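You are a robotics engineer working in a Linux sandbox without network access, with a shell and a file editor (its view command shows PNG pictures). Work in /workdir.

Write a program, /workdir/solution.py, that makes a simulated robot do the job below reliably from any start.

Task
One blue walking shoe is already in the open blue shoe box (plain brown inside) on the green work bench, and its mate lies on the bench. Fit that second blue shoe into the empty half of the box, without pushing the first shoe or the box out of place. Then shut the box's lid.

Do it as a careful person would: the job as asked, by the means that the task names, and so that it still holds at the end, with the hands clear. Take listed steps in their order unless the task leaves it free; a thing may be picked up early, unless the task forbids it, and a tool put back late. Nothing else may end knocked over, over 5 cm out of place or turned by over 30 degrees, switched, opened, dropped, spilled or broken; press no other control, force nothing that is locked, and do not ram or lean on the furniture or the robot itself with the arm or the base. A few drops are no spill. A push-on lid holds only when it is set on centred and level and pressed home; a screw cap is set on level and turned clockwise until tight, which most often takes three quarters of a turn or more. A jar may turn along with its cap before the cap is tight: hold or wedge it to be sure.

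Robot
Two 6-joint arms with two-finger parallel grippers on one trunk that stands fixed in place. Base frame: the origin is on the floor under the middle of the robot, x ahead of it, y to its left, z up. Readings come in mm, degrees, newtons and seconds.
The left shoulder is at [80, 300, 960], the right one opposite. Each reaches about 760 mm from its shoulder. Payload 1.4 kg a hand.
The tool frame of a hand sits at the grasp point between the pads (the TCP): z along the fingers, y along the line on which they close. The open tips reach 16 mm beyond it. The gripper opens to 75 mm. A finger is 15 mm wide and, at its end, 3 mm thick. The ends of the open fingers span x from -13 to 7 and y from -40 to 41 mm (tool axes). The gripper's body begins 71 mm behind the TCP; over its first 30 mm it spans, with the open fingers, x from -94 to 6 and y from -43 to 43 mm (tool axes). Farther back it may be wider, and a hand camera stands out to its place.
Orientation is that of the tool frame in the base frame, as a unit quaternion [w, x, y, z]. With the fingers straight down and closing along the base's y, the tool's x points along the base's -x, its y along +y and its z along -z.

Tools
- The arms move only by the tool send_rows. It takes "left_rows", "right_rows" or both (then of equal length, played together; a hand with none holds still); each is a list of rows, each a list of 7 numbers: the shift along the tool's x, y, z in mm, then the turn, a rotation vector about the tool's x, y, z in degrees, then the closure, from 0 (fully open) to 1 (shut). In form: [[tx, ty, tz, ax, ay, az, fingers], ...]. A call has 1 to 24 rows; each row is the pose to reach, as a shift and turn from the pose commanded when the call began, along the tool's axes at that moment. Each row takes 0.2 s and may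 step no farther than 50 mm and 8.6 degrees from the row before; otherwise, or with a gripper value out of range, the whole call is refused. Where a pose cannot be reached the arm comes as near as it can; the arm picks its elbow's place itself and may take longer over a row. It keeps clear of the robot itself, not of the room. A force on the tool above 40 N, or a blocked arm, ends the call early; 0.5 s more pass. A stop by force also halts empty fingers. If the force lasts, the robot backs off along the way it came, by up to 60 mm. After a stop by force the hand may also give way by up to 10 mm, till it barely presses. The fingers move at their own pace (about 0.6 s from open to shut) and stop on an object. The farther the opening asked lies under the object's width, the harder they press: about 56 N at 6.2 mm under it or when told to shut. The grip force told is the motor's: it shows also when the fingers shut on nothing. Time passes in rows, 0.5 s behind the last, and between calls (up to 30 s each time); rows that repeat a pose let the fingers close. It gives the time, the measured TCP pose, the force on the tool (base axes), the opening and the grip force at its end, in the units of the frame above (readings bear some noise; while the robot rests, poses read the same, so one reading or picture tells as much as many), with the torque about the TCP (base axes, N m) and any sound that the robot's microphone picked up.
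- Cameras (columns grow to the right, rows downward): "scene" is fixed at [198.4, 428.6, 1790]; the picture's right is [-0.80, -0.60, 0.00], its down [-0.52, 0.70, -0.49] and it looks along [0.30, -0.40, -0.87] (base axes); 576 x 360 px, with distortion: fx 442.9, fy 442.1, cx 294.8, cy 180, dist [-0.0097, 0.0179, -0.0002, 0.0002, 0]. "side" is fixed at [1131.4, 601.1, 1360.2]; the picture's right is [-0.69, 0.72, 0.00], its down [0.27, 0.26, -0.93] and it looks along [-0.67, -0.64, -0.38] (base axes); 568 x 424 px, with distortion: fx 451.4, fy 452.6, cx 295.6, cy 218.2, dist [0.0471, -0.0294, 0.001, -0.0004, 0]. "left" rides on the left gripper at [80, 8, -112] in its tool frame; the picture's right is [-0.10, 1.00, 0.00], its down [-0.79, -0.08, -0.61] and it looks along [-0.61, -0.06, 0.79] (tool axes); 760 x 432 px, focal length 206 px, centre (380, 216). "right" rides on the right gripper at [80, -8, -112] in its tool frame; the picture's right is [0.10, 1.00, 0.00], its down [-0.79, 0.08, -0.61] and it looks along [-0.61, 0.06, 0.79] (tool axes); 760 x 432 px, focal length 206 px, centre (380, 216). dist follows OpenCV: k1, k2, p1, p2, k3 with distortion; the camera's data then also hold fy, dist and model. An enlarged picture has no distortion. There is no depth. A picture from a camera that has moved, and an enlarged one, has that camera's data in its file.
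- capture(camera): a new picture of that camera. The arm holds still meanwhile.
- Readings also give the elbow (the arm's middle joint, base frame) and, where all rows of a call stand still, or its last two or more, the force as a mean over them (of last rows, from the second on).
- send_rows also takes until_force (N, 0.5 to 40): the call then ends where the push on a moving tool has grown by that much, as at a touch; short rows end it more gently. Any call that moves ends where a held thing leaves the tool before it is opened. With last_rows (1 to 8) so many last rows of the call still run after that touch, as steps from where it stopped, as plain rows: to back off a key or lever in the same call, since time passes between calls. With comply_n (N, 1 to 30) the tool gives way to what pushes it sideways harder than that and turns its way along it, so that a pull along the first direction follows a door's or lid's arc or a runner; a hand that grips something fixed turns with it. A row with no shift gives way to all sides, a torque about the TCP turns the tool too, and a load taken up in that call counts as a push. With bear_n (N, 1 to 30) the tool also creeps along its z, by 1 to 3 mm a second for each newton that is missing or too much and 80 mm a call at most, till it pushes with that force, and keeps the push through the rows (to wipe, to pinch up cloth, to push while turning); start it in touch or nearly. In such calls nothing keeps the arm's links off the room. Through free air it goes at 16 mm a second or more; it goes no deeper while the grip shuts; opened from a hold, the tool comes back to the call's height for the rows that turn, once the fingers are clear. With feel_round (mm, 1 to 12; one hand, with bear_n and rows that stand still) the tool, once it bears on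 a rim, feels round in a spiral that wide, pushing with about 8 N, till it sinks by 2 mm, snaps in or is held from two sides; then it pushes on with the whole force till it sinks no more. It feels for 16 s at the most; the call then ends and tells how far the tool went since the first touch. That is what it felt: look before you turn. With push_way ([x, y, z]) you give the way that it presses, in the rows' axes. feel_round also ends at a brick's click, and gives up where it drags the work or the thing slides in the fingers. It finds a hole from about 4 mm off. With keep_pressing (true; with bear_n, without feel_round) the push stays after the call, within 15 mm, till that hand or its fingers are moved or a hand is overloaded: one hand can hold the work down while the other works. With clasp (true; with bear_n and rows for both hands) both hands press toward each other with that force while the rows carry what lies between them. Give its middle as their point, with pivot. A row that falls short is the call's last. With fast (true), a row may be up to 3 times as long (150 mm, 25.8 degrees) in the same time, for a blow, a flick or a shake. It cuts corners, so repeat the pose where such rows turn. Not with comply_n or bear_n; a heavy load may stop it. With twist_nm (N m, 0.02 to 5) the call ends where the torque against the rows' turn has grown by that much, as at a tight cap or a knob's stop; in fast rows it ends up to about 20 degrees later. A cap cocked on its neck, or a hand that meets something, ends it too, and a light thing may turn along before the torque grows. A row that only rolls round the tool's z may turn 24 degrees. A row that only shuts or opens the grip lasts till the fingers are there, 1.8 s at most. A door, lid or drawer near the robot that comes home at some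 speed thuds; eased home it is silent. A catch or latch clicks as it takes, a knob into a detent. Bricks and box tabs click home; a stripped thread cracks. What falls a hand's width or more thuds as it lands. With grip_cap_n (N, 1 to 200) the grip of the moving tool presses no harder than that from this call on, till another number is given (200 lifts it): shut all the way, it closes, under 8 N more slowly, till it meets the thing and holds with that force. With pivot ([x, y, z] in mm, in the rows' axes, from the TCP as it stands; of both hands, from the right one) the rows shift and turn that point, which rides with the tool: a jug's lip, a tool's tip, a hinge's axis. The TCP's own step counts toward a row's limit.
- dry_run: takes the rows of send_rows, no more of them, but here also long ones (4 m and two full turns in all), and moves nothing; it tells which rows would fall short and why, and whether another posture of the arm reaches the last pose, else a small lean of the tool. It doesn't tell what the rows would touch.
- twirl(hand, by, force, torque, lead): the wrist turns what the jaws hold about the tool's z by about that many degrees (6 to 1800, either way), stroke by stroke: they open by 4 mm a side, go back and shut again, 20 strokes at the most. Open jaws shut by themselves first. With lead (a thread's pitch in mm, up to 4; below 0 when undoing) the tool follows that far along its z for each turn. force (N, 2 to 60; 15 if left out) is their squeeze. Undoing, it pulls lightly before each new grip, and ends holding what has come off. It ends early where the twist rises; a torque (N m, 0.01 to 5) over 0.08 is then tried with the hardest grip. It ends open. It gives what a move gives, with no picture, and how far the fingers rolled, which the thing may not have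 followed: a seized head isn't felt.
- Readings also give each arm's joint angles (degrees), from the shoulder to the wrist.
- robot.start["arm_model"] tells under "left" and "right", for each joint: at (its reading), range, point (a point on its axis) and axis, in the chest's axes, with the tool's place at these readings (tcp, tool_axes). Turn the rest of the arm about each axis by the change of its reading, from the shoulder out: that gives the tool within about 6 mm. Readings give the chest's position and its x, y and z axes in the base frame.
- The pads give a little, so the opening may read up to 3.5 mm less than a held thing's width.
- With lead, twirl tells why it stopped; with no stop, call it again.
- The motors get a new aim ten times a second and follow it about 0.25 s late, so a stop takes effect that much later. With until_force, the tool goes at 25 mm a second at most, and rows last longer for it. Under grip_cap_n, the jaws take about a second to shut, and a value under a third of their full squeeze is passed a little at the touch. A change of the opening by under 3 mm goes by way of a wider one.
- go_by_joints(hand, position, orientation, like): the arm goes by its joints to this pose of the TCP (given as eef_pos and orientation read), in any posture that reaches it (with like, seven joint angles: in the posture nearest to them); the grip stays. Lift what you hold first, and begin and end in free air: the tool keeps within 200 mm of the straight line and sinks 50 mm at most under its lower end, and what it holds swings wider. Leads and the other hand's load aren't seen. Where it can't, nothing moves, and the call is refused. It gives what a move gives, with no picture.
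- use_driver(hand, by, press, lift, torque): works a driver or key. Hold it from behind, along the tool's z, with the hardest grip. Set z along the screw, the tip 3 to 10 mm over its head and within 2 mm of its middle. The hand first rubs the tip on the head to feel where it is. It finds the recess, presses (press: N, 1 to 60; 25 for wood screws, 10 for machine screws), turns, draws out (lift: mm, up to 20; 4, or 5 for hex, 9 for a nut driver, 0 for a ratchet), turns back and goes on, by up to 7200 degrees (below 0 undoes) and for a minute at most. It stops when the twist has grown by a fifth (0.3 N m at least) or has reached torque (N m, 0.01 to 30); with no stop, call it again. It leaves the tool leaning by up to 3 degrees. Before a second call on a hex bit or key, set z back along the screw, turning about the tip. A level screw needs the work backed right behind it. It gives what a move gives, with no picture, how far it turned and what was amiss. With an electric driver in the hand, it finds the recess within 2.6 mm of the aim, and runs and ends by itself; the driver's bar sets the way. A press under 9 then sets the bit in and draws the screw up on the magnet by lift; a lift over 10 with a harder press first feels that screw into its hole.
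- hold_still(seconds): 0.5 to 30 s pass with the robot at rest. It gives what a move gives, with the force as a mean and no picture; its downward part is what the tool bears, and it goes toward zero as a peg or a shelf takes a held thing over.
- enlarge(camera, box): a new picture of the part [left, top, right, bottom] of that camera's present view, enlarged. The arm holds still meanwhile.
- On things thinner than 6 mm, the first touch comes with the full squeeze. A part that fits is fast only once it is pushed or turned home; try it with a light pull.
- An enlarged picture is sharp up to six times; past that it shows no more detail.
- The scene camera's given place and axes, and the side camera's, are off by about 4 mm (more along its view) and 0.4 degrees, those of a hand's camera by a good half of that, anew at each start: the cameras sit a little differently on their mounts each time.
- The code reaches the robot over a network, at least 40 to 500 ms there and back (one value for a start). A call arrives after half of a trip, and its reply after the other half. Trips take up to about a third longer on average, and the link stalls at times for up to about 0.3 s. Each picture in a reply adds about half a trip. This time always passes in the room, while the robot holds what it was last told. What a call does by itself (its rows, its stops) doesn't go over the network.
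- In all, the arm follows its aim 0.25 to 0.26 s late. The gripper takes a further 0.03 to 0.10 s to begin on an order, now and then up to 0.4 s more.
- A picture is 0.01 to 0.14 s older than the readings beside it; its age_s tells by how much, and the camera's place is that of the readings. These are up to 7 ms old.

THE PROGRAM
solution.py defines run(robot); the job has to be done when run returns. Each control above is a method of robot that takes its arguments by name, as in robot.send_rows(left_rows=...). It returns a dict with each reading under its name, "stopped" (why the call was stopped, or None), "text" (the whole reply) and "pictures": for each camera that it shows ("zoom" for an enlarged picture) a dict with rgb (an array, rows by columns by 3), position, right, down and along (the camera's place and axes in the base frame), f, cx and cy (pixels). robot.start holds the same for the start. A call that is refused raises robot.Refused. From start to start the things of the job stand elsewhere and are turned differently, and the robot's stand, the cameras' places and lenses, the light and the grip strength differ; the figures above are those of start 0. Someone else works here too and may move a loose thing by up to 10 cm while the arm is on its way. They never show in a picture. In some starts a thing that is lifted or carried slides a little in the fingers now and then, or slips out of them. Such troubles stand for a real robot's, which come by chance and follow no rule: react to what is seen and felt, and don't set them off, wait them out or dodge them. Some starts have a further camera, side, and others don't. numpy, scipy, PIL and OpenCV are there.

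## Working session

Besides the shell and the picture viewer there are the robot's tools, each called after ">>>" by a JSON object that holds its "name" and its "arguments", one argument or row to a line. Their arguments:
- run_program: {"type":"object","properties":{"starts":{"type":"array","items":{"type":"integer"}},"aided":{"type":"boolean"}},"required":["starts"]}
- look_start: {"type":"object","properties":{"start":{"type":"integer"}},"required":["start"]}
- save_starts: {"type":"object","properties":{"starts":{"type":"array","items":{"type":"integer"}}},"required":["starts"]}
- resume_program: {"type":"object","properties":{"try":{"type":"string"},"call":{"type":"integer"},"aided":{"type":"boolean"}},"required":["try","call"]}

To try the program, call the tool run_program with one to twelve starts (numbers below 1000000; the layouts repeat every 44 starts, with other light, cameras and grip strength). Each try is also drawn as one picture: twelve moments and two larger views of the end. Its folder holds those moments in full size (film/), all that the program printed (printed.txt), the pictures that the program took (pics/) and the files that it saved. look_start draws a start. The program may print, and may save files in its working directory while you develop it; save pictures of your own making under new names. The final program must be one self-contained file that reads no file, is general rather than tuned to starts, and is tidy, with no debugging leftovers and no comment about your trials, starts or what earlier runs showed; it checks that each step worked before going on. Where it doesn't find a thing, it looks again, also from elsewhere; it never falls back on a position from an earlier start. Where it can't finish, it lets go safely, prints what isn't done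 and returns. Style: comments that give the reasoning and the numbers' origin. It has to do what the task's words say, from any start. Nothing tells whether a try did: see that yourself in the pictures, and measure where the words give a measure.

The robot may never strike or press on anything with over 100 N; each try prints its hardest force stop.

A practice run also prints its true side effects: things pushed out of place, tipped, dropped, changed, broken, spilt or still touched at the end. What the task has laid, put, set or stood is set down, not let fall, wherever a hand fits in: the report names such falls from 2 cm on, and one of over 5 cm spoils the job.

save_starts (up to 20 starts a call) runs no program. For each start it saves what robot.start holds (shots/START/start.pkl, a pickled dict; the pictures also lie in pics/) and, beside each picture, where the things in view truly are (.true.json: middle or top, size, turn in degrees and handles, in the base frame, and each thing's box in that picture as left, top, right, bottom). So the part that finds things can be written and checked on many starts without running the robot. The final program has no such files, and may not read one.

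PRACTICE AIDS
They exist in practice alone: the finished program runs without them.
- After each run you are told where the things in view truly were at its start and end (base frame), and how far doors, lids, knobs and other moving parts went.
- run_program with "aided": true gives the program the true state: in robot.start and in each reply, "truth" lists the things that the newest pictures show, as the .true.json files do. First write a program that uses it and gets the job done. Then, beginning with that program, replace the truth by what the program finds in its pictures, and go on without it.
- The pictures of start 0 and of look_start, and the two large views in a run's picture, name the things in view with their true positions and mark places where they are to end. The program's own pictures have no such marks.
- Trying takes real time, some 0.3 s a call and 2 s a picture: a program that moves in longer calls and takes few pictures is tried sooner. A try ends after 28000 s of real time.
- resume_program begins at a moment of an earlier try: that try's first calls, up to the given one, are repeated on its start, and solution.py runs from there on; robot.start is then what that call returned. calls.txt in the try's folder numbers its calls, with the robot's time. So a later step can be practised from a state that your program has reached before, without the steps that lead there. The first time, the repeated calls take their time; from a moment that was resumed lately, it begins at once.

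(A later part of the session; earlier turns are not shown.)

```bash
cd /workdir; cat dev/src/d_*.py
```

```text
# ---------------------------------------------------------------------------------------------
# Pictures, and the outlines that things ought to have in them
# ---------------------------------------------------------------------------------------------

def soft_step(value):
    return 0.5 + 0.5 * np.tanh(value)


def hues_of(rgb):
    """Logarithms of blue over red, green over red and brightness: shade changes only the last."""
    logs = np.log(cv2.GaussianBlur(rgb.astype(np.float32), (0, 0), 0.8) + 10)
    return np.dstack([logs[..., 2] - logs[..., 0], logs[..., 1] - logs[..., 0], logs.mean(2)])


def colour_cast(picture):
    """A camera's tint, from the floor, walls and robot that fill the lighter half of a whole picture."""
    hues = hues_of(picture["rgb"])[::4, ::4].reshape(-1, 3)
    light = hues[hues[:, 2] > np.median(hues[:, 2])]
    return np.clip(np.percentile(light, 65, axis=0), [-0.22, -0.08, 0], [0.08, 0.06, 0])


class View:
    """One picture, free of distortion, with maps of how blue and how card-like its pixels are."""

    def __init__(self, camera, picture, cast, carrier):
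        self.camera, self.focal = camera, picture["f"]
        self.centre = np.array([picture["cx"], picture["cy"]]) - 0.5
        pose = shift(picture["position"])
        pose[:3, :3] = Rotation.from_matrix(np.c_[picture["right"], picture["down"], picture["along"]]).as_matrix()
        self.pose, self.mount = pose, inverse(carrier) @ pose
        rgb = np.ascontiguousarray(picture["rgb"])
        if picture.get("dist") is not None:
            lens, ideal = ([[self.focal, 0, self.centre[0]], [0, fy, self.centre[1]], [0, 0, 1]]
                           for fy in (picture["fy"], self.focal))
            rgb = cv2.undistort(rgb, np.array(lens), np.array(picture["dist"], float), None, np.array(ideal))
        self.size = np.array(rgb.shape[1::-1])
        blue_red, green_red, light = np.moveaxis(hues_of(rgb) - cast, -1, 0)
        # Against the cast, blue things lie near +0.45 in blue over red; card near -0.28, and near -0.11
        # in green over red, where the bench is over 0 and wood under -0.25.
        blue = soft_step((blue_red - 0.2) / 0.09)
        card = soft_step((-0.09 - blue_red) / 0.06) * soft_step((0.11 - np.abs(green_red + 0.12)) / 0.03)
        self.maps = np.dstack([blue, card, blue_red, 1.5 * green_red, 0.5 * light]).astype(np.float32)

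    @property
    def eye(self):
        return place_of(self.pose)

    def depth(self, points):
        return (points - self.eye) @ self.pose[:3, 2]

    def project(self, points):
        local = (points - self.eye) @ self.pose[:3, :3]
        return self.centre + self.focal * local[..., :2] / np.maximum(local[..., 2:], 1)

    def rays(self, pixels):
        return np.c_[(pixels - self.centre) / self.focal, np.ones(len(pixels))] @ self.pose[:3, :3].T

    def shows(self, pixels, border=6):
        return ((pixels > border) & (pixels < self.size - border)).all(-1)

    def sample(self, pixels):
        pixels = np.clip(pixels, -9, 9999).astype(np.float32)
        return np.dstack([cv2.remap(self.maps[..., part], pixels, None, cv2.INTER_LINEAR,
                                    borderMode=cv2.BORDER_REPLICATE) for part in (slice(0, 2), slice(2, 5))])


def first_hits(eye, rays, things):
    """The depth at which each ray first meets one of the (mesh, pose) pairs, and the look there."""
    depths, looks = np.full(len(rays), np.inf), np.full(len(rays), UNKNOWN)
    rays = rays.astype(np.float32)
    for mesh, pose in things:
        a, b, c = (apply(pose, mesh.points) - eye).astype(np.float32)[mesh.faces.T]
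        normal = np.cross(b - a, c - a)
        offset = (normal * a).sum(1)
        inside = np.ones((len(rays), len(a)), bool)
        for p, q in ((a, b), (b, c), (c, a)):
            inside &= rays @ (np.cross(p, q - p).T * np.sign(offset)) > 0
        ray, face = np.nonzero(inside)
        depth = offset[face] / (rays[ray] * normal[face]).sum(1)
        np.minimum.at(depths, ray, depth)
        nearest = depth <= depths[ray]
        looks[ray[nearest]] = np.where(offset < 0, mesh.front, mesh.back)[face[nearest]]
    return depths, looks


def ball_hits(eye, rays, balls):
    """The depth at which each ray first meets a ball, leaving out those of the camera's own mount."""
    balls = balls[length(balls[:, :3] - eye) > balls[:, 3] + 25]
    centres = balls[:, :3] - eye
    along = (rays / length(rays)[:, None]) @ centres.T
    reach = balls[:, 3] + 0.008 * length(centres)       # a fixed camera sees the arm a little off
    hit = (along > 0) & ((centres ** 2).sum(1) - along ** 2 < reach ** 2)
    return np.where(hit, along - balls[:, 3], np.inf).min(1, initial=np.inf) / length(rays)


def outline_of(view, mesh, pose, things, spacing, aside):
    """Points on the visible edges of a thing: their places, their normals in the picture, and the
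    looks that lie so many pixels to either side."""
    points = apply(pose, mesh.points)
    a, b, c = points[mesh.faces.T]
    looks = np.where((np.cross(b - a, c - a) * (a - view.eye)).sum(1) < 0, mesh.front, mesh.back)
    one, other = mesh.beside.T
    first, last = points[mesh.edges[(one == other) | (looks[one] != looks[other])].T]
    # Cut the edges into short pieces, then keep those that fall at even steps in the picture.
    pieces = np.ceil(length(last - first) / 3).astype(int)
    edge = np.repeat(np.arange(len(pieces)), pieces)
    step = ((last - first) / pieces[:, None])[edge]
    places = first[edge] + step * (np.arange(len(edge)) - (np.cumsum(pieces) - pieces)[edge] + 0.5)[:, None]
    pixels = view.project(places)
    tangents = view.project(places + step) - pixels
    spans = length(tangents) * (view.shows(pixels) & (view.depth(places) > 25))
    keep = np.diff(np.floor(np.cumsum(spans) / spacing), prepend=0) > 0
    places, pixels = places[keep], pixels[keep]
    normals = tangents[keep, ::-1] * [1, -1] / spans[keep, None]
    rays = view.rays(np.concatenate([pixels, pixels - aside * normals, pixels + aside * normals]))
    depths, sides = (part.reshape(3, -1) for part in first_hits(view.eye, rays, things))
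    keep = (depths[0] > view.depth(places) - 3) & ((sides[1] != sides[2]) | (sides[1] == CARD))
    return places[keep], normals[keep], sides[1:, keep].T


def edge_evidence(before, after, sides):
    """From 0 to 1: how well pairs of samples, a row for each edge point, show the expected edge."""
    change = after - before
    contrast = np.tanh((change[..., 2:] ** 2).sum(-1) / 0.15 ** 2)

    def toward(look):
        return ((sides[:, 1] == look).astype(np.float32) - (sides[:, 0] == look))[:, None]

    card = np.where(sides[:, :1] == CARD, before[..., 1], 1) * np.where(sides[:, 1:] == CARD, after[..., 1], 1)
    return np.select(
        [toward(BLUE) != 0, (sides == CARD).any(1)[:, None], toward(WHITE) != 0],
        [np.clip(1.4 * toward(BLUE) * change[..., 0], 0, 1), 0.9 * card * contrast,
         0.6 * contrast * (toward(WHITE) * change[..., 4] > 0) * (1 - np.abs(change[..., 0]))])


# ---------------------------------------------------------------------------------------------
# What is where
# ---------------------------------------------------------------------------------------------

MESHES = {"box": BOX, "lid": LID, "first": LEFT_SHOE, "shoe": RIGHT_SHOE}

# How far each part may be from where it is thought to be: three shifts and three turns, in its axes.
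SPREADS = {
    "scene": (4, 4, 4, 0.25, 0.25, 0.25), "side": (4, 4, 4, 0.25, 0.25, 0.25),
    "left": (4, 4, 4, 2.8, 2.8, 2.8), "right": (4, 4, 4, 2.8, 2.8, 2.8),
    "box": (8, 8, 0, 0, 0, 2.5), "lid": (0, 0, 0, 3, 0, 0), "first": (3, 3, 0, 0, 0, 1), "shoe": (8, 8, 0, 0, 0, 4)}
HELD_SPREAD = (4, 3, 4, 5, 5, 5)
TOPPLED_SPREAD = (8, 8, 8, 10, 6, 6)
TOPPLED_TURNS = np.array([about(Z, heading) @ about(Y, pitch) @ about(X, roll)
                          for heading, pitch, roll in grid(range(0, 360, 15), (-22, 0, 22), range(-98, 99, 28))])
BENCH_CELLS = np.arange(100, 950, 10), np.arange(-750, 750, 10)


def nudge(six):
    return shift(six[:3]) @ turn(six[3:])


class World:
    """The poses of things, hands and cameras, each in the frame of what carries it.

    A hand's or a fixed camera's own pose is its error against its reading.
    """

    def __init__(self):
        self.read = {}          # tool poses and fixed cameras' places as the robot tells them
        self.postures, self.gaps = {}, {}
        self.own = {name: np.eye(4) for name in ("scene", "side", "left", "right")}
        # A search for the box expects the lid wide open and the first shoe in the half by the hinge.
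        self.own.update(lid=lid_frame(np.eye(4), LID_OPEN), first=shift([0, BOX_Y / 2 - 2, CARD_THICKNESS]))
        self.carrier = {"lid": "box", "first": "box"}
        self.inside = self.bare = None
        self.random = np.random.default_rng(0)

    def pose(self, name):
        if name in self.carrier:
            return self.pose(self.carrier[name]) @ self.own[name]
        return self.read.get(name, np.eye(4)) @ self.own[name]

    def things(self, but=()):
        known = [name for name in MESHES if name in self.own and self.carrier.get(name, name) in self.own]
        return {name: (MESHES[name], self.pose(name)) for name in known if name not in but}

    @property
    def lid_angle(self):
        return (np.degrees(np.arctan2(self.own["lid"][1, 2], self.own["lid"][1, 1])) + 90) % 360 - 90

    @lid_angle.setter
    def lid_angle(self, angle):
        self.own["lid"] = lid_frame(np.eye(4), angle)

    def arm(self, hand):
        return arm_balls(hand, self.postures[hand], self.gaps[hand])

    def robot(self):
        """Both arms' balls, with those of the hands where the hands truly are."""
        parts = []
        for hand in SIDE:
            balls = moved_balls(self.pose(hand), hand_balls(hand, self.gaps[hand]))
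            parts += [balls, self.arm(hand)[len(balls):]]
        return np.concatenate(parts)

    def aim(self, views):
        for view in views:
            view.pose = self.pose(view.camera) @ view.mount

    def spread(self, name):
        if name == "shoe" and name in self.carrier:
            return HELD_SPREAD
        if name == "shoe" and tilt_of(self.own[name]) > 0.01:
            return TOPPLED_SPREAD
        return SPREADS[name]

    def edges(self, views):
        """For each view and thing: its visible edge points in its own frame, normals and sides."""
        self.aim(views)
        things, robot = self.things(), self.robot()
        for view, (name, (mesh, pose)) in itertools.product(views, things.items()):
            places, normals, sides = outline_of(view, mesh, pose, things.values(), 7, 1.5)
            seen = ball_hits(view.eye, view.rays(view.project(places)), robot) > view.depth(places)
            if seen.any():
                yield view, name, apply(inverse(pose), places[seen]), normals[seen], sides[seen]

    def fit(self, views):
        """Moves things, hands and cameras till the outlines lie on the edges in all the pictures.

        Gives, for each camera and thing, the evidence at each point of the outline that is in view.
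        """
        cameras = sorted({view.camera for view in views})
        names = cameras + list(self.things())
        spreads = np.array([self.spread(name) for name in names], float)
        free = spreads > 0
        owner = np.nonzero(free)[0]
        expected = {name: np.eye(4) if name in cameras else self.own[name] for name in names}

        def adopt(unknowns):
            """The unknowns count in spreads.  A held shoe turns about the pinch."""
            moves = np.zeros_like(spreads)
            moves[free] = unknowns * spreads[free]
            for name, move in zip(names, map(nudge, moves)):
                self.own[name] = move @ expected[name] if self.carrier.get(name) in SIDE else expected[name] @ move
            self.aim(views)

        def across(unknowns):
            adopt(unknowns)
            return np.concatenate([(view.project(apply(self.pose(name), places)) * normals).sum(1)
                                   for view, name, places, normals, _ in edges])

        unknowns = np.zeros(len(owner))
        # Each round looks for the edges in a narrower band round the outlines.
        for reach, wide, narrow in ((60, 0.6, 0.25), (36, 0.35, 0.12), (16, 0.12, 0.03), (9, 0.03, 0.01)):
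            adopt(unknowns)
            edges = list(self.edges(views))
            if not edges:
                return {}
            offsets = np.arange(-reach, reach + 1.0)
            evidence, blur = [], []
            for view, name, places, normals, sides in edges:
                places = apply(self.pose(name), places)
                steps = np.arange(-reach - 1.5, reach + 2)[:, None]
                strip = view.sample(view.project(places)[:, None] + steps * normals[:, None])
                evidence.append(edge_evidence(strip[:, :-3], strip[:, 3:], sides))
                blur.append(np.hypot(1.0, view.focal / view.depth(places)))     # a pixel, and 1 mm of shape
            evidence, blur = np.concatenate(evidence), np.concatenate(blur)
            here = across(unknowns)
            slopes = np.stack([across(unknowns + 0.01 * one) - here for one in np.eye(len(owner))], 1) / 0.01
            change = np.zeros(len(owner))
            if reach > 30:
                for index, name in enumerate(names):
                    if name in SIDE:
                        change[owner == index] = self.best_guess(evidence, slopes[:, owner == index], wide / 0.6)
            for scale in np.geomspace(wide, narrow, 7):
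                sigma = np.hypot(scale * length(slopes), blur)[:, None]
                nearby = evidence * np.exp(-0.5 * ((offsets - (slopes @ change)[:, None]) / sigma) ** 2)
                mass = nearby.sum(1) + 1e-9
                # Neighbouring points err alike, so each counts as a third of a measurement.
                weighted = slopes.T * (mass / (mass + 0.6) / sigma[:, 0] ** 2 / 3)
                change = np.linalg.solve(weighted @ slopes + np.eye(len(owner)),
                                         weighted @ (nearby @ offsets / mass) - unknowns)
            unknowns = unknowns + change
        adopt(unknowns)
        found = np.split(nearby.max(1), np.cumsum([len(edge[2]) for edge in edges])[:-1])
        return {(view.camera, name): part for (view, name, *_), part in zip(edges, found)}

    def best_guess(self, evidence, slopes, scale):
        """A hand may be off so far that edges get mixed up, so many guesses at its error are tried."""
        moved = np.flatnonzero(length(slopes) > 0.5)
        table = ndimage.gaussian_filter1d(ndimage.maximum_filter1d(evidence[moved], 5, axis=1), 2.5, axis=1)
        table[:, [0, -1]] = table.mean(1, keepdims=True)
        best = np.zeros((1, slopes.shape[1]))
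        for step in (1.0, 0.35, 0.15):
            guesses = self.random.choice(best, 1200) + scale * step * self.random.normal(size=(1200, best.shape[1]))
            columns = np.rint(slopes[moved] @ guesses.T + table.shape[1] // 2).clip(0, table.shape[1] - 1)
            score = np.take_along_axis(table, columns.astype(int), 1).sum(0) - (guesses ** 2).sum(1)
            best = guesses[np.argsort(-score)[:20]]
        return best[0]

    def in_sight(self, view, points, robot, but=()):
        """Which points a view shows, with the things and these balls of the robot in its way."""
        pixels = view.project(points)
        rays, depths = view.rays(pixels), view.depth(points)
        nearest = np.minimum(first_hits(view.eye, rays, self.things(but).values())[0], ball_hits(view.eye, rays, robot))
        return view.shows(pixels) & (depths > 0) & (depths < nearest)

    def hiding(self, view, but):
        """Coarse maps of a view: the depth of what is known to be there, and where that is blue."""
        columns, rows = np.meshgrid(*(np.arange(2, size, 4) for size in view.size))
        rays = view.rays(np.c_[columns.ravel(), rows.ravel()])
        depths, looks = first_hits(view.eye, rays, self.things(but).values())
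        depths = np.minimum(depths, ball_hits(view.eye, rays, self.robot()))
        blue = cv2.dilate((looks == BLUE).reshape(rows.shape).astype(np.uint8), np.ones((3, 3), np.uint8))
        return depths.reshape(rows.shape), blue > 0

    def sweep(self, view, parts, turns, places, but):
        """Scores of a group of (mesh, pose) parts, for each of these turns at each of these places."""
        hidden_from, taken = self.hiding(view, but)
        scores = np.zeros((len(turns), len(places)))
        # An outline changes little with the place, so one serves all places that lie in much the same direction.
        size = 0.3 * length(places.mean(0) - view.eye)
        cells = np.unique(np.floor(places / size), axis=0, return_inverse=True)[1].ravel()
        for cell, (index, turned) in itertools.product(np.unique(cells), enumerate(turns)):
            members = np.flatnonzero((cells == cell) & view.shows(view.project(places)) & (view.depth(places) > 80))
            if not len(members):
                continue
            middle = places[members].mean(0)
            mm = view.focal / view.depth(middle)
            things = [(mesh, shift(middle) @ turned @ pose) for mesh, pose in parts]
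            outlines = [outline_of(view, mesh, pose, things, 16 * mm, 8 * mm) for mesh, pose in things]
            points, normals, sides = map(np.concatenate, zip(*outlines))
            if not len(points):
                continue
            points = points[:, None] + places[members] - middle
            pixels = view.project(points)
            evidence = edge_evidence(*(view.sample(pixels + way * 8 * mm * normals[:, None]) for way in (-1, 1)), sides)
            column, row = np.moveaxis(np.clip(pixels // 4, 0, np.array(taken.shape[::-1]) - 1).astype(int), -1, 0)
            seen = view.shows(pixels) & (view.depth(points) < hidden_from[row, column] + 15) & ~taken[row, column]
            scores[index, members] = ((evidence - 0.15) * seen).sum(0)
        return scores

    def candidates(self, views, parts, turns, places, but, count):
        """The best few poses of a sweep through all views, no two of them alike."""
        self.aim(views)
        scores = sum(self.sweep(view, parts, turns, places, but) for view in views)
        for _ in range(count):
            index, place = np.unravel_index(np.argmax(scores), scores.shape)
            if scores[index, place] <= 0:
                return
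            yield shift(places[place]) @ turns[index]
            alike = length(turn_of(inverse(turns[index]) @ turns)) < 25
            scores[np.ix_(alike, length(places - places[place]) < 45)] = 0

    def best_fit(self, views, name, poses, judged):
        """Fits from each of these poses of a thing, and from its last, and keeps the fit that explains most edges."""
        before, best = dict(self.own), (-np.inf, dict(self.own), {})
        for pose in list(poses) + ([before[name]] if name in before else []):
            self.own = {**before, name: pose}
            found = self.fit(views)
            score = sum((part - 0.3).sum() for (_, thing), part in found.items() if thing in judged)
            if score > best[0]:
                best = score, self.own, found
        self.own = best[1]
        return best[2]

    def find_box(self, views):
        """Searches all the bench within the arms' reach for the box."""
        places = grid(np.arange(280, 860, 16), np.arange(-560, 560, 16), [BENCH_Z])
        parts = [(BOX, np.eye(4)), (LID, self.own["lid"]), (LEFT_SHOE, self.own["first"])]
        group = ("box", "lid", "first")
        poses = self.candidates(views, parts, about(Z, np.arange(0, 360, 6)), places, group, 4)
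        return self.best_fit(views, "box", poses, group)

    def find_shoe(self, views):
        """Searches the bench and the box's empty half for the loose shoe, standing on its sole."""
        places = grid(np.arange(220, 860, 10), np.arange(-700, 700, 10), [BENCH_Z])
        x, y, _ = apply(inverse(self.pose("box")), places).T
        places = places[(np.abs(x) > BOX_X + 25) | (np.abs(y) > BOX_Y + 25) | (np.hypot(x, y + BOX_Y / 2) < 30)]
        poses = self.candidates(views, [(RIGHT_SHOE, np.eye(4))], about(Z, np.arange(0, 360, 10)), places, ["shoe"], 4)
        return self.best_fit(views, "shoe", poses, ["shoe"])

    def find_toppled_shoe(self, views, near):
        """Searches round a place, on the box too, for the shoe lying any way up."""
        places = grid(*(near[:2, None] + np.arange(-204, 205, 12)), BENCH_Z + np.arange(38, 150, 14))
        # So many turns can be tried only at the few places that lie amid blue which nothing else explains.
        self.aim(views)
        blueness = np.zeros(len(places))
        for view in views:
            blue = view.maps[2::4, 2::4, 0] * ~self.hiding(view, ["shoe"])[1]
            blue = ndimage.gaussian_filter(blue, 10 * view.focal / max(view.depth(near), 200), mode="constant")
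            blueness += np.sqrt(ndimage.map_coordinates(blue, (view.project(places).T[::-1] - 2) / 4, order=1))
        places = places[np.argsort(-blueness)[:700]]
        poses = self.candidates(views, [(RIGHT_SHOE, shift(-SHOE_MIDDLE))], TOPPLED_TURNS, places, ["shoe"], 10)
        return self.best_fit(views, "shoe", [pose @ shift(-SHOE_MIDDLE) for pose in poses], ["shoe"])

    def find_lid(self, views):
        """Searches the lid's whole swing for it."""
        box = self.pose("box")
        lids = lid_frame(box, np.arange(0, LID_OPEN + 1, 3))
        hinge = place_of(lids[:1])
        poses = self.candidates(views, [(LID, np.eye(4))], shift(-hinge) @ lids, hinge, ["lid"], 3)
        return self.best_fit(views, "lid", [inverse(box) @ pose for pose in poses], MESHES)

    def map_bench(self, view):
        """Maps how far each cell lies inside the bench's edge, and whether it is bare."""
        self.aim([view])
        points, shape = grid(*BENCH_CELLS, [BENCH_Z]), (len(BENCH_CELLS[0]), len(BENCH_CELLS[1]))
        hidden = ndimage.binary_dilation(~self.in_sight(view, points, self.robot()).reshape(shape), iterations=2)
        pixels = view.project(points)
        blue_red, green_red = np.moveaxis(view.sample(pixels.reshape(*shape, 2))[..., 2:4] / [1, 1.5], -1, 0)
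        green = ndimage.median_filter(green_red - np.maximum(blue_red, 0), 3) > 0.025
        # The top is convex, so it goes on behind the work wherever there is green all round.
        known = np.argwhere(ndimage.binary_opening(green & ~hidden, np.ones((4, 4))))
        feet = [apply(self.pose("box"), BOX.points), apply(self.pose("shoe"), 0.7 * SHOE_SURFACE[0])]
        hull = cv2.convexHull(np.concatenate([known, *map(bench_cell, feet)])[:, ::-1].astype(np.int32))
        top = cv2.fillConvexPoly(np.zeros(shape, np.uint8), hull, 1) > 0
        self.inside = 10 * (ndimage.distance_transform_edt(top) - ndimage.distance_transform_edt(~top))
        self.bare = 1.0 * (top & (green | hidden))


def bench_cell(points):
    return (points[..., :2] - [BENCH_CELLS[0][0], BENCH_CELLS[1][0]]) / 10


def read_map(bench_map, points):
    return ndimage.map_coordinates(bench_map, np.moveaxis(bench_cell(points), -1, 0), order=1, mode="nearest")


def agreement(found, name):
    """The mean evidence along a thing's outlines; little if too little of them is in view.

    Something unknown may stand before one camera, so the best one's word alone counts nearly as much.
    """
    parts = [part for (_, thing), part in found.items() if thing == name]
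    together = sum(part.sum() for part in parts) / max(sum(map(len, parts)), 20)
    return max([together] + [part.sum() / max(len(part), 60) - 0.15 for part in parts])
```

```bash
cd /workdir; cat dev/src/e_*.py dev/src/f_*.py
```

```text
# ---------------------------------------------------------------------------------------------
# Room to move
# ---------------------------------------------------------------------------------------------

FREE_RADIUS = 740.0     # the bench's front, which the robot is stood up to, is free of tall things
LOW_THINGS = 26.0       # brushes and cloths lie about; only fingers and the shoe go lower than they
ROOMY = 25.0            # clearance on long moves: the arm strays by up to 2 cm from its path
WAY_STEP = 14.0         # ways are checked at steps of this much travel


def block_gaps(points, frame, blocks):
    """How far each point lies outside the nearest of these blocks."""
    local = frame[:3, :3].T @ (points.reshape(-1, 3) - place_of(frame)).T
    gaps = np.full(local.shape[1], np.inf)
    for low, high in np.array(blocks)[..., None]:
        outside = np.maximum(low - local, local - high)
        gaps = np.minimum(gaps, np.sqrt((np.maximum(outside, 0) ** 2).sum(0)) + np.minimum(outside.max(0), 0))
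    return gaps.reshape(points.shape[:-1])


class Room:
    """What an arm has to keep clear of."""

    def __init__(self, blocks, outline, balls=None):
        self.blocks, self.balls = blocks, balls
        # Furniture stands behind the work, so all within the hull of robot and work is free of it.
        ring = apply(about(Z, np.arange(0, 360, 20)), [FREE_RADIUS * X])[:, 0]
        self.fence = ConvexHull(np.concatenate([ring, outline])[:, :2]).equations

    def around(self, balls):
        """A list of how far a set of balls is from touching each thing but the bench."""
        centres = balls[..., :3].reshape(-1, 3)
        gaps = [ROOMY - (centres[:, :2] @ self.fence[:, :2].T + self.fence[:, 2]).max(1)]
        gaps += [block_gaps(centres, frame, blocks) for frame, blocks in self.blocks]
        if self.balls is not None:
            gaps.append((cdist(centres, self.balls[:, :3]) - self.balls[:, 3]).min(1))
        return [(gap.reshape(balls.shape[:-1]) - balls[..., 3]).min(-1) for gap in gaps]

    def around_arm(self, hand, posture, gap):
        balls = arm_balls(hand, posture, gap)
        heights = balls[..., 2] - balls[..., 3] - BENCH_Z
        heights[..., FINGERS:] -= LOW_THINGS
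        # Folded up, the hand and its camera come near the arm's own foot and upper arm.
        foot = moved_balls(shift(np.broadcast_to(arm_base(hand), np.shape(posture)[:-1] + (3,))), FOOT_BALLS)
        near, far = np.concatenate([foot, balls[..., -3:, :]], -2)[..., None, :], balls[..., None, FINGERS:HAND, :]
        folded = (length(near[..., :3] - far[..., :3]) - near[..., 3] - far[..., 3]).min((-1, -2))
        return self.around(balls) + [heights.min(-1), folded]

    def around_shoe(self, shoe):
        balls = moved_balls(shoe, SHOE_BALLS)
        return self.around(balls) + [(balls[..., 0] - balls[..., 3]).min(-1) - SHOULDERS_FRONT]

    def for_arm(self, hand, posture, gap):
        return np.min(self.around_arm(hand, posture, gap), 0)

    def for_shoe(self, shoe):
        return np.min(self.around_shoe(shoe), 0)


def height_of(shoe):
    """Of the shoe's lowest point over the bench."""
    return apply(shoe, RIGHT_SHOE.points[::2])[..., 2].min(-1) - BENCH_Z


def shortfall(value, wanted, least):
    """A cost: nothing from `wanted` up, 1 at `least`, and out of the question below that."""
    return np.where(value < least, np.inf, (np.maximum(wanted - value, 0) / (wanted - least)) ** 2)


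def pose_cost(room, hand, tools, gap, wanted=ROOMY, least=4.0):
    """How hard it is for the arm to stand at these tool poses."""
    postures = posture_for(hand, tools)
    cost = shortfall(slack_of(postures), 16, 2)
    reached = np.isfinite(cost)
    if reached.any():
        cost[reached] += 2 * shortfall(room.for_arm(hand, postures[reached], gap), wanted, least)
    return cost


def joint_steps(first, last, step):
    return np.linspace(first, last, int(travel(first, last) / step) + 2)


def spaced(way, steps, spacing):
    """Postures at an even spacing along a way, given the length of each of its steps."""
    along = np.r_[0, np.cumsum(steps)]
    marks = np.linspace(0, along[-1], int(along[-1] / spacing) + 2)
    return np.stack([np.interp(marks, along, joint) for joint in way.T], 1)


class WayFinder:
    """Finds a way between two postures.  `gaps` gives, for some postures, a row of clearances for each obstacle."""

    def __init__(self, gaps, first, last, random):
        self.gaps, self.random = gaps, random
        self.ends = np.array([first, last])
        self.at_ends = gaps(self.ends)
        self.low = np.maximum(self.ends.min(0) - 50, LOWEST + 3)
        self.high = np.minimum(self.ends.max(0) + 50, HIGHEST - 3)

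    def find(self):
        for margin in (1.4 * ROOMY, 0.9 * ROOMY, 0.5 * ROOMY):
            way = self.any_way(margin)
            if way is not None:
                return self.eased(self.shortened(way, margin), margin)
        raise Trouble("there is no free way for the arm")

    def blocked(self, postures, margin):
        # An end may lie close to an obstacle; the way then has to draw away from that one.
        near_end = (self.at_ends[:, None] - 1.5 + 0.08 * travel(postures[:, None], self.ends)).min(-1)
        return (self.gaps(postures) < np.minimum(margin, near_end)).any(0)

    def any_way(self, margin):
        """The straight way, or else where trees of ways that grow from both ends meet."""
        def grow(tree, target):
            way = tree[travel(np.array([way[-1] for way in tree]), target).argmin()]
            steps = joint_steps(way[-1], target, WAY_STEP)
            free = np.argmax(np.r_[self.blocked(steps, margin), True])
            tree.append(np.concatenate([way, steps[1:free if free == len(steps) else free * 3 // 4]]))
            return tree[-1][-1]

        trees = [[self.ends[:1]], [self.ends[1:]]]
        if np.allclose(grow(trees[0], self.ends[1]), self.ends[1]):
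            return trees[0][-1]
        for count in range(700):
            one, other = trees[count % 2], trees[1 - count % 2]
            target = self.random.uniform(self.low, self.high)
            # Every other target lies close to the tree, so that it finds its way out of a tight corner.
            if count % 4 > 1:
                target = one[self.random.integers(len(one))][-1] + self.random.normal(0, 60, 6) / MM_PER_DEGREE
            reached = grow(one, target.clip(self.low, self.high))
            if np.allclose(grow(other, reached), reached):
                return np.concatenate([trees[0][-1], trees[1][-1][::-1]])
        return None

    def shortened(self, way, margin):
        """Straightens pieces of a way at random, in some of the joints at a time."""
        for _ in range(250):
            start, end = np.sort(self.random.integers(-3, len(way) + 3, 2).clip(0, len(way) - 1))
            piece = way[start:end + 1]
            straight = np.where(self.random.random(6) < 0.6, np.linspace(piece[0], piece[-1], len(piece)), piece)
            if not np.allclose(straight, piece) and not self.blocked(straight, margin).any():
                piece[:] = straight
        return way

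    def eased(self, way, margin):
        """Lets a way settle like a rubber band that all obstacles within twice the roomy distance repel."""
        probes = np.concatenate([np.zeros((1, 6)), np.diag(1 / MM_PER_DEGREE)])
        best = np.inf, way
        for _ in range(40):
            way = spaced(way, travel(way[:-1], way[1:]), WAY_STEP)
            strain = 1 + ((np.maximum(2 * ROOMY - self.gaps(way[:, None] + probes), 0) / 15) ** 3).sum(0)
            cost = strain[:, 0].mean() * travel(way[:-1], way[1:]).sum()
            if cost < best[0] and not self.blocked(way, margin).any():
                best = cost, way.copy()
            # The smoothing below pulls a bend in by a quarter of the step squared over its radius.
            push = WAY_STEP ** 2 / 4 * np.log(strain[1:-1, :1] / strain[1:-1, 1:]) / MM_PER_DEGREE
            way[1:-1] = (way[1:-1] + push).clip(np.minimum(self.low, way[1:-1]), np.maximum(self.high, way[1:-1]))
            way[1:-1] = (way[:-2] + 2 * way[1:-1] + way[2:]) / 4
        return best[1]


# ---------------------------------------------------------------------------------------------
# Ways to hold the shoe and to bring it into the box
# ---------------------------------------------------------------------------------------------

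PINCH_GAP = 42.0        # open so far, the inner finger goes down the middle of the 46 mm opening
RELEASE_GAP = 24.0
PINCH_HEIGHT = 46.0     # 20 mm under the collar's edge, so that the shoe may slide and still be held
WALL_OUT = 29.0         # there the wall stands so far from the shoe's middle
ABOVE_PINCH = 60.0      # from here the fingertips clear the collar by 12 mm
WALL_LEAN = 7.0         # the collar's wall leans in by this much where the pads meet it


def wall_pinch(wall, facing, slope, x, lean):
    """The tool, in the shoe's frame, with the collar's left (1) or right (-1) wall between its pads.

    The hand's camera is toward the heel (facing 0) or the toe (180), and the hand slopes that way.
    It leans over the opening by `lean`; leaning far, it moves out to keep off the other wall.
    """
    return (shift([x, WALL_OUT * wall - 1, PINCH_HEIGHT]) @ about(X, lean * wall) @ shift(max(lean - 19, 0) / 2 * wall * Y)
            @ about(Z, facing) @ about(Y, 180 - slope))


HOLD_KINDS = np.concatenate([grid((1, -1), (0,), (-15, 0, 15, 25, 35, 45, 52), (-52, -72)),
                             grid((1, -1), (180,), (-15, 0, 15, 25, 35, 43), (-58, -38))])
# The shoe rocks into line as the pads close, so each hold can be taken with several leans.  A hand that
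# leans more than the wall reaches farther; one that leans outward can take a shoe that lies on its side.
LEANS, LEAN_DRAWBACKS = (WALL_LEAN, 22, 35, -25), np.array([0, 0.6, 4, 4])
PINCHES = np.array([[wall_pinch(*kind, lean) for lean in LEANS] for kind in HOLD_KINDS])
HOLDS = inverse(PINCHES[:, 0])      # the shoe in the tool's frame


def above(shoe, pinch):
    """Where the tool waits before it comes down over the collar, in the plane of its pads."""
    across = pinch[..., :3, 1]
    upward = Z - across * across[..., 2:]
    return shoe @ shift(ABOVE_PINCH * upward / upward[..., 2:]) @ pinch


def pinch_cost(room, hand, shoe, pinches):
    """How hard it is to take the shoe up, or to set it down, at these poses with these pinches."""
    return np.maximum(pose_cost(room, hand, shoe @ pinches, PINCH_GAP),
                      pose_cost(room, hand, above(shoe, pinches), PINCH_GAP))


def outward_axis(hand, tool):
    """Turned about this level axis through its TCP, the tool reaches farther: the wrist nears the shoulder."""
    axis = np.cross(place_of(tool) - arm_base(hand), Z)
    return axis / length(axis)[..., None]


# Ways down into the box: the shoe's roll, then its place along the box and its lean at the bottom,
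# and the same over the rim.  Higher up the arm reaches less far, so it may have to lean more there.
DESCENTS = np.array([row for row in grid((0, 9, 18), (-10, 0, 10), (0, 5), (-24, -12, 0, 12, 24), (0, 8, 16, 26))
                     if row[4] >= row[2]])
DESCENT_DRAWBACK = (np.abs(DESCENTS) / [22, 100, 25, 250, 60]).sum(1)
DESCENT_STEPS = 9
OVER_RIM = 24.0


def descent(room, hand, hold, goal):
    """The cost and the tool poses of the best way down to `goal`, for a shoe at `hold` in the tool."""
    floor = goal[2, 3] - BENCH_Z
    top = BOX_H + OVER_RIM if floor > 0 else ABOVE_PINCH
    level = goal @ inverse(hold)
    outward = outward_axis(hand, level)
    sideways = goal[:3, 0] * np.sign(goal[:3, 0] @ outward)
    roll, low_place, low_lean, high_place, high_lean = DESCENTS.T[:, :, None, None]
    part = np.linspace(1, 0, DESCENT_STEPS)[:, None]
    tools = shift((low_place + part * (high_place - low_place)) * goal[:3, 0]) @ level
    tools = turned_in_place(tools, roll * sideways + (low_lean + part * (high_lean - low_lean)) * outward)
    postures = posture_for(hand, tools[:, -1])
    usable = slack_of(postures) > 0
    if not usable.any():
        return np.inf, None
    tools = tools[usable]
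    tools = shift((floor + part * (top - floor) - height_of(tools @ hold)[..., None]) * Z) @ tools
    postures = posture_for(hand, tools)
    cost = DESCENT_DRAWBACK[usable] + 1.5 * shortfall(slack_of(postures).min(1), 14, 0)
    best = np.argsort(cost)[:90]
    if not np.isfinite(cost[best[0]]):
        return np.inf, None
    cost[best] += 3 * shortfall(room.for_shoe(tools[best] @ hold).min(1), 11, 0)
    best = best[np.argsort(cost[best])[:20]]
    cost[best] += 3 * shortfall(room.for_arm(hand, postures[best], RELEASE_GAP).min(1), 18, 0)
    index = best[np.argmin(cost[best])]
    return cost[index], tools[index]


def best_descent(room, hand, hold, goals):
    return min((descent(room, hand, hold, goal) for goal in goals), key=lambda found: found[0])


Route = namedtuple("Route", "cost hand pinch hold stop")    # `stop` is a pose on the bench, or None for the box
EXTRA_STEP = 1.5        # the cost of setting the shoe down once more, or of raising the lid first


def best_route(room, shoe, goals, spots):
    """The first leg of the cheapest way into the box, with up to two stops at `spots` on the bench."""
    def costs(poses, leans):
        """By pose, by hand and hold, and by lean."""
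        return np.concatenate([pinch_cost(room, hand, poses[:, None, None], PINCHES[:, :leans]) + LEAN_DRAWBACKS[:leans]
                               for hand in SIDE], 1)

    by_lean = costs(shoe[None], len(LEANS))[0]
    take = by_lean.min(1)
    if not np.isfinite(take).any():
        return Route(np.inf, None, None, None, None)
    onward = finish = np.array([best_descent(room, hand, hold, goals)[0] for hand in SIDE for hold in HOLDS])
    if (take + finish).min() > take.min() + EXTRA_STEP + finish.min() and len(spots):
        there = np.concatenate([costs(part, 2) for part in np.array_split(spots, len(spots) // 50 + 1)])
        set_down = there[..., 0] + EXTRA_STEP + length(place_of(spots) - place_of(shoe))[:, None] / 750
        for _ in range(2):
            by_stop = set_down + (there.min(2) + onward).min(1, keepdims=True)
            onward = np.minimum(finish, by_stop.min(0))
    best = np.argmin(take + onward)
    hand, kind = divmod(best, len(HOLDS))
    stop = spots[by_stop[:, best].argmin()] if onward[best] < finish[best] else None
    return Route(take[best] + onward[best], list(SIDE)[hand], PINCHES[kind, by_lean[best].argmin()], HOLDS[kind], stop)


# ---------------------------------------------------------------------------------------------
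# Ways to swing the lid.  The box is so light that a hand holding the lid would drag it about, so
# the shut fingers only push on the lid's outer face, where it is free to slide and to give way.
# ---------------------------------------------------------------------------------------------

# Where the fingertip goes, as x and the distance from the hinge: some 25 mm inside the lid's edges.
PUSH_POINTS = np.concatenate([grid((-131, 131), (75, 100, 130, 160, 187)), grid((-70, 0, 70), (187,))])
# The hand's bearing against the line from its shoulder, its angle from straight up, and its roll.
PUSH_KIND_STEPS = (15, 12, 30)
PUSH_KINDS = grid(range(-5, 6), range(5, 16), range(-4, 5)) * PUSH_KIND_STEPS
PUSH_TURNS = about(Z, PUSH_KINDS[:, 0]) @ about(Y, PUSH_KINDS[:, 1]) @ about(Z, PUSH_KINDS[:, 2])
FINGERTIP = np.array([-3.0, 0.0, 13.0])
STAND_OFF = 35.0        # the fingers begin and end so far from the lid
PUSH_STEP = 8.0         # degrees of the lid from one planned pose to the next
SOLID_LID = [((-BOX_X, -LID_DEPTH, -FLAP_DEPTH), (BOX_X, 0, 2))]    # too thick to pass between a finger's balls


def laid_on_lid(room, hand, tools, lid, height):
    """Moves tools, with their tips in the lid's plane, out till the fingers lie on it, and `height` more.

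    Gives them with their costs.  Fingers that point away from the face meet the lid at its edge; if they
    do so steeply, it slides off them.
    """
    balls = moved_balls(inverse(lid) @ tools, hand_balls(hand, 0.0))
    x, y, z, radius = np.moveaxis(balls[:, :FINGERS], -1, 0)
    lift = np.where((np.abs(x) < BOX_X + radius / 2) & (y > -LID_DEPTH - radius / 2), radius + 2 - z, 0).max(1)
    body = block_gaps(balls[:, FINGERS:, :3] + lift[:, None, None] * Z, np.eye(4), SOLID_LID) - balls[:, FINGERS:, 3]
    tools = shift(np.outer(lift + height, lid[:3, 2])) @ tools
    return tools, (pose_cost(room, hand, tools, 0.0, least=8.0) + shortfall(-lift, -10, -32)
                   + shortfall(body.min(1), 18, 4))


def lid_push(room, hand, box, first, last):
    """The cost and the tool poses of the best push from one angle of the lid to another."""
    lids = lid_frame(box, np.linspace(first, last, int(abs(first - last) / PUSH_STEP) + 2))
    lids = np.concatenate([lids[:1], lids, lids[-1:]])
    heights = np.r_[STAND_OFF, np.zeros(len(lids) - 2), STAND_OFF]
    # From one pose to the next the hand may turn to a neighbouring kind.
    apart = length((PUSH_KINDS[:, None] - PUSH_KINDS) / PUSH_KIND_STEPS)
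    turning = np.where(apart < 1.5, 0.4 * apart ** 2, np.inf)
    best = np.inf, None
    for x, radius in PUSH_POINTS:
        total, steps = np.zeros(len(PUSH_TURNS)), []
        for lid, height in zip(lids, heights):
            tip = place_of(lid @ shift([x, -radius, height]))
            bearing = np.degrees(np.arctan2(*(tip - arm_base(hand))[1::-1]))
            tools = shift(tip) @ about(Z, bearing) @ PUSH_TURNS @ shift(-FINGERTIP)
            steps.append((tools, (total + turning).argmin(1)))
            total = (total + turning).min(1)
            alive = np.isfinite(total)
            if not alive.any():
                break
            tools[alive], costs = laid_on_lid(room, hand, tools[alive], lid, height)
            total[alive] += costs
        # Near the hinge a push takes more force, and an error of place makes more of an angle.
        cost, kind, way = total.min() / len(lids) + (50 / radius) ** 2, total.argmin(), []
        if cost < best[0]:
            for tools, came_from in steps[::-1]:
                way.insert(0, tools[kind])
                kind = came_from[kind]
            best = cost, np.array(way)
    return best


# ---------------------------------------------------------------------------------------------
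# Moving and looking
# ---------------------------------------------------------------------------------------------

BRISK, STEADY, GENTLE = 36.0, 22.0, 9.0     # mm a row; a degree of turn counts as 5.5 mm
MOST_ROWS = 24
MOST_LEAD = 10.0                            # degrees; friction and the shoe's weight make half of that
MOST_FRICTION = 16.0                        # mm; friction alone keeps the tool off by half of that
SMALL_TURNS = grid(*[np.arange(-12, 13, 2)] * 3)


def nearest_posture(hand, tool):
    """The posture for a tool pose.  Where a limit is in the way, the tool keeps its place and turns a little."""
    postures = posture_for(hand, turned_in_place(tool, SMALL_TURNS))
    best = np.argmin(length(SMALL_TURNS) - 10 * np.minimum(slack_of(postures), 0))
    return postures[best].clip(LOWEST, HIGHEST)


class Arms:
    """Moves the arms.  Their joints are soft, so each aim is kept as far ahead of the reading as it last was."""

    def __init__(self, robot, world):
        self.robot, self.world = robot, world
        self.note(robot.start)
        self.aims, self.gaps = dict(world.postures), dict(world.gaps)

    def note(self, reply):
        for hand in SIDE:
            tool = shift(reply[f"{hand}_eef_pos"])
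            tool[:3, :3] = Rotation.from_quat(np.roll(reply[f"{hand}_orientation"], -1)).as_matrix()
            self.world.read[hand], self.world.postures[hand] = tool, posture_for(hand, tool)
            self.world.gaps[hand] = reply[f"{hand}_finger_gap"]

    def rest(self, seconds=0.5):
        self.note(self.robot.hold_still(seconds=seconds))

    def lead(self, hand):
        return self.aims[hand] - self.world.postures[hand]

    def rows(self, hand, aims):
        steps = inverse(tool_of(hand, self.aims[hand])) @ tool_of(hand, aims)
        closure = np.full(len(aims), np.clip(1 - self.gaps[hand] / FULL_GAP, 0, 1))
        return {f"{hand}_rows": np.c_[place_of(steps), turn_of(steps), closure].tolist()}

    def send(self, hand, aims):
        """Sends a row for each of these postures."""
        for part in np.array_split(aims, -(-len(aims) // MOST_ROWS)):
            reply = self.robot.send_rows(**self.rows(hand, part))
            self.note(reply)
            self.aims[hand] = part[-1]
            if reply["stopped"] or np.abs(self.lead(hand)).max() > MOST_LEAD:
                self.give_in(hand, reply)

    def give_in(self, hand, reply):
        """Aims the arm at where it is.  The robot does so by itself, unless the arm was softly held back."""
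        posture = self.world.postures[hand]
        if not reply["stopped"] and "out of reach" not in reply["text"]:
            self.note(self.robot.send_rows(**self.rows(hand, np.linspace(self.aims[hand], posture, MOST_ROWS))))
        self.aims[hand] = posture
        raise Trouble(f"the {hand} arm did not get there ({reply['stopped'] or 'it fell short'})")

    def follow(self, hand, postures, pace):
        """Goes through these postures, straight in the joints, at an even pace of the tool."""
        corners = np.array([self.world.postures[hand], *postures]) + self.lead(hand)
        fine = np.concatenate([joint_steps(a, b, 4) for a, b in zip(corners, corners[1:])])
        tools = tool_of(hand, fine)
        steps = inverse(tools[:-1]) @ tools[1:]
        self.send(hand, spaced(fine, np.maximum(length(place_of(steps)), 5.5 * length(turn_of(steps))), pace)[1:])

    def slide(self, hand, tool, pace=GENTLE):
        """Goes straight till the tool reads this pose."""
        self.follow(hand, [nearest_posture(hand, step) for step in between(self.world.read[hand], tool, 5)[1:]], pace)

    def settle(self, hand, tool, tolerance):
        """Goes straight to a pose, and again where friction or a load has kept the arm off it."""
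        tool, before = tool_of(hand, nearest_posture(hand, tool)), np.inf
        for _ in range(4):
            off = inverse(tool) @ self.world.read[hand]
            distance = length(place_of(off))
            if distance < tolerance and length(turn_of(off)) < tolerance / 2:
                return
            if distance > max(MOST_FRICTION, before / 2):
                raise Trouble(f"something is in the {hand} hand's way")
            self.slide(hand, tool)
            before = distance

    def grip(self, hand, gap):
        self.gaps[hand] = gap
        self.send(hand, np.tile(self.aims[hand], (5, 1)))


class Eyes:
    """Takes pictures and turns them into views."""

    def __init__(self, robot, world):
        self.robot, self.world = robot, world
        pictures = robot.start["pictures"]
        self.fixed = [camera for camera in ("scene", "side") if camera in pictures]
        world.read.update({camera: shift(pictures[camera]["position"]) for camera in self.fixed})
        self.casts = {camera: colour_cast(picture) for camera, picture in pictures.items()}
        self.at_start = {camera: self.view(camera, picture) for camera, picture in pictures.items()}

    def view(self, camera, picture):
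        return View(camera, picture, self.casts[camera], self.world.read[camera])

    def whole(self, cameras):
        return [self.view(camera, self.robot.capture(camera=camera)["pictures"][camera]) for camera in cameras]

    def close_ups(self, *names):
        """An enlarged view of these things together from each fixed camera that has them in sight."""
        points = np.concatenate([apply(self.world.pose(name), MESHES[name].points) for name in names])
        views = []
        for camera in self.fixed:
            whole = self.at_start[camera]
            pixels = whole.project(points)
            low, high = np.maximum(pixels.min(0) - 12, 0), np.minimum(pixels.max(0) + 12, whole.size)
            if (high - low > 30).all():
                reply = self.robot.enlarge(camera=camera, box=[int(side) for side in (*low, *high)])
                views.append(self.view(camera, reply["pictures"]["zoom"]))
        return views
```

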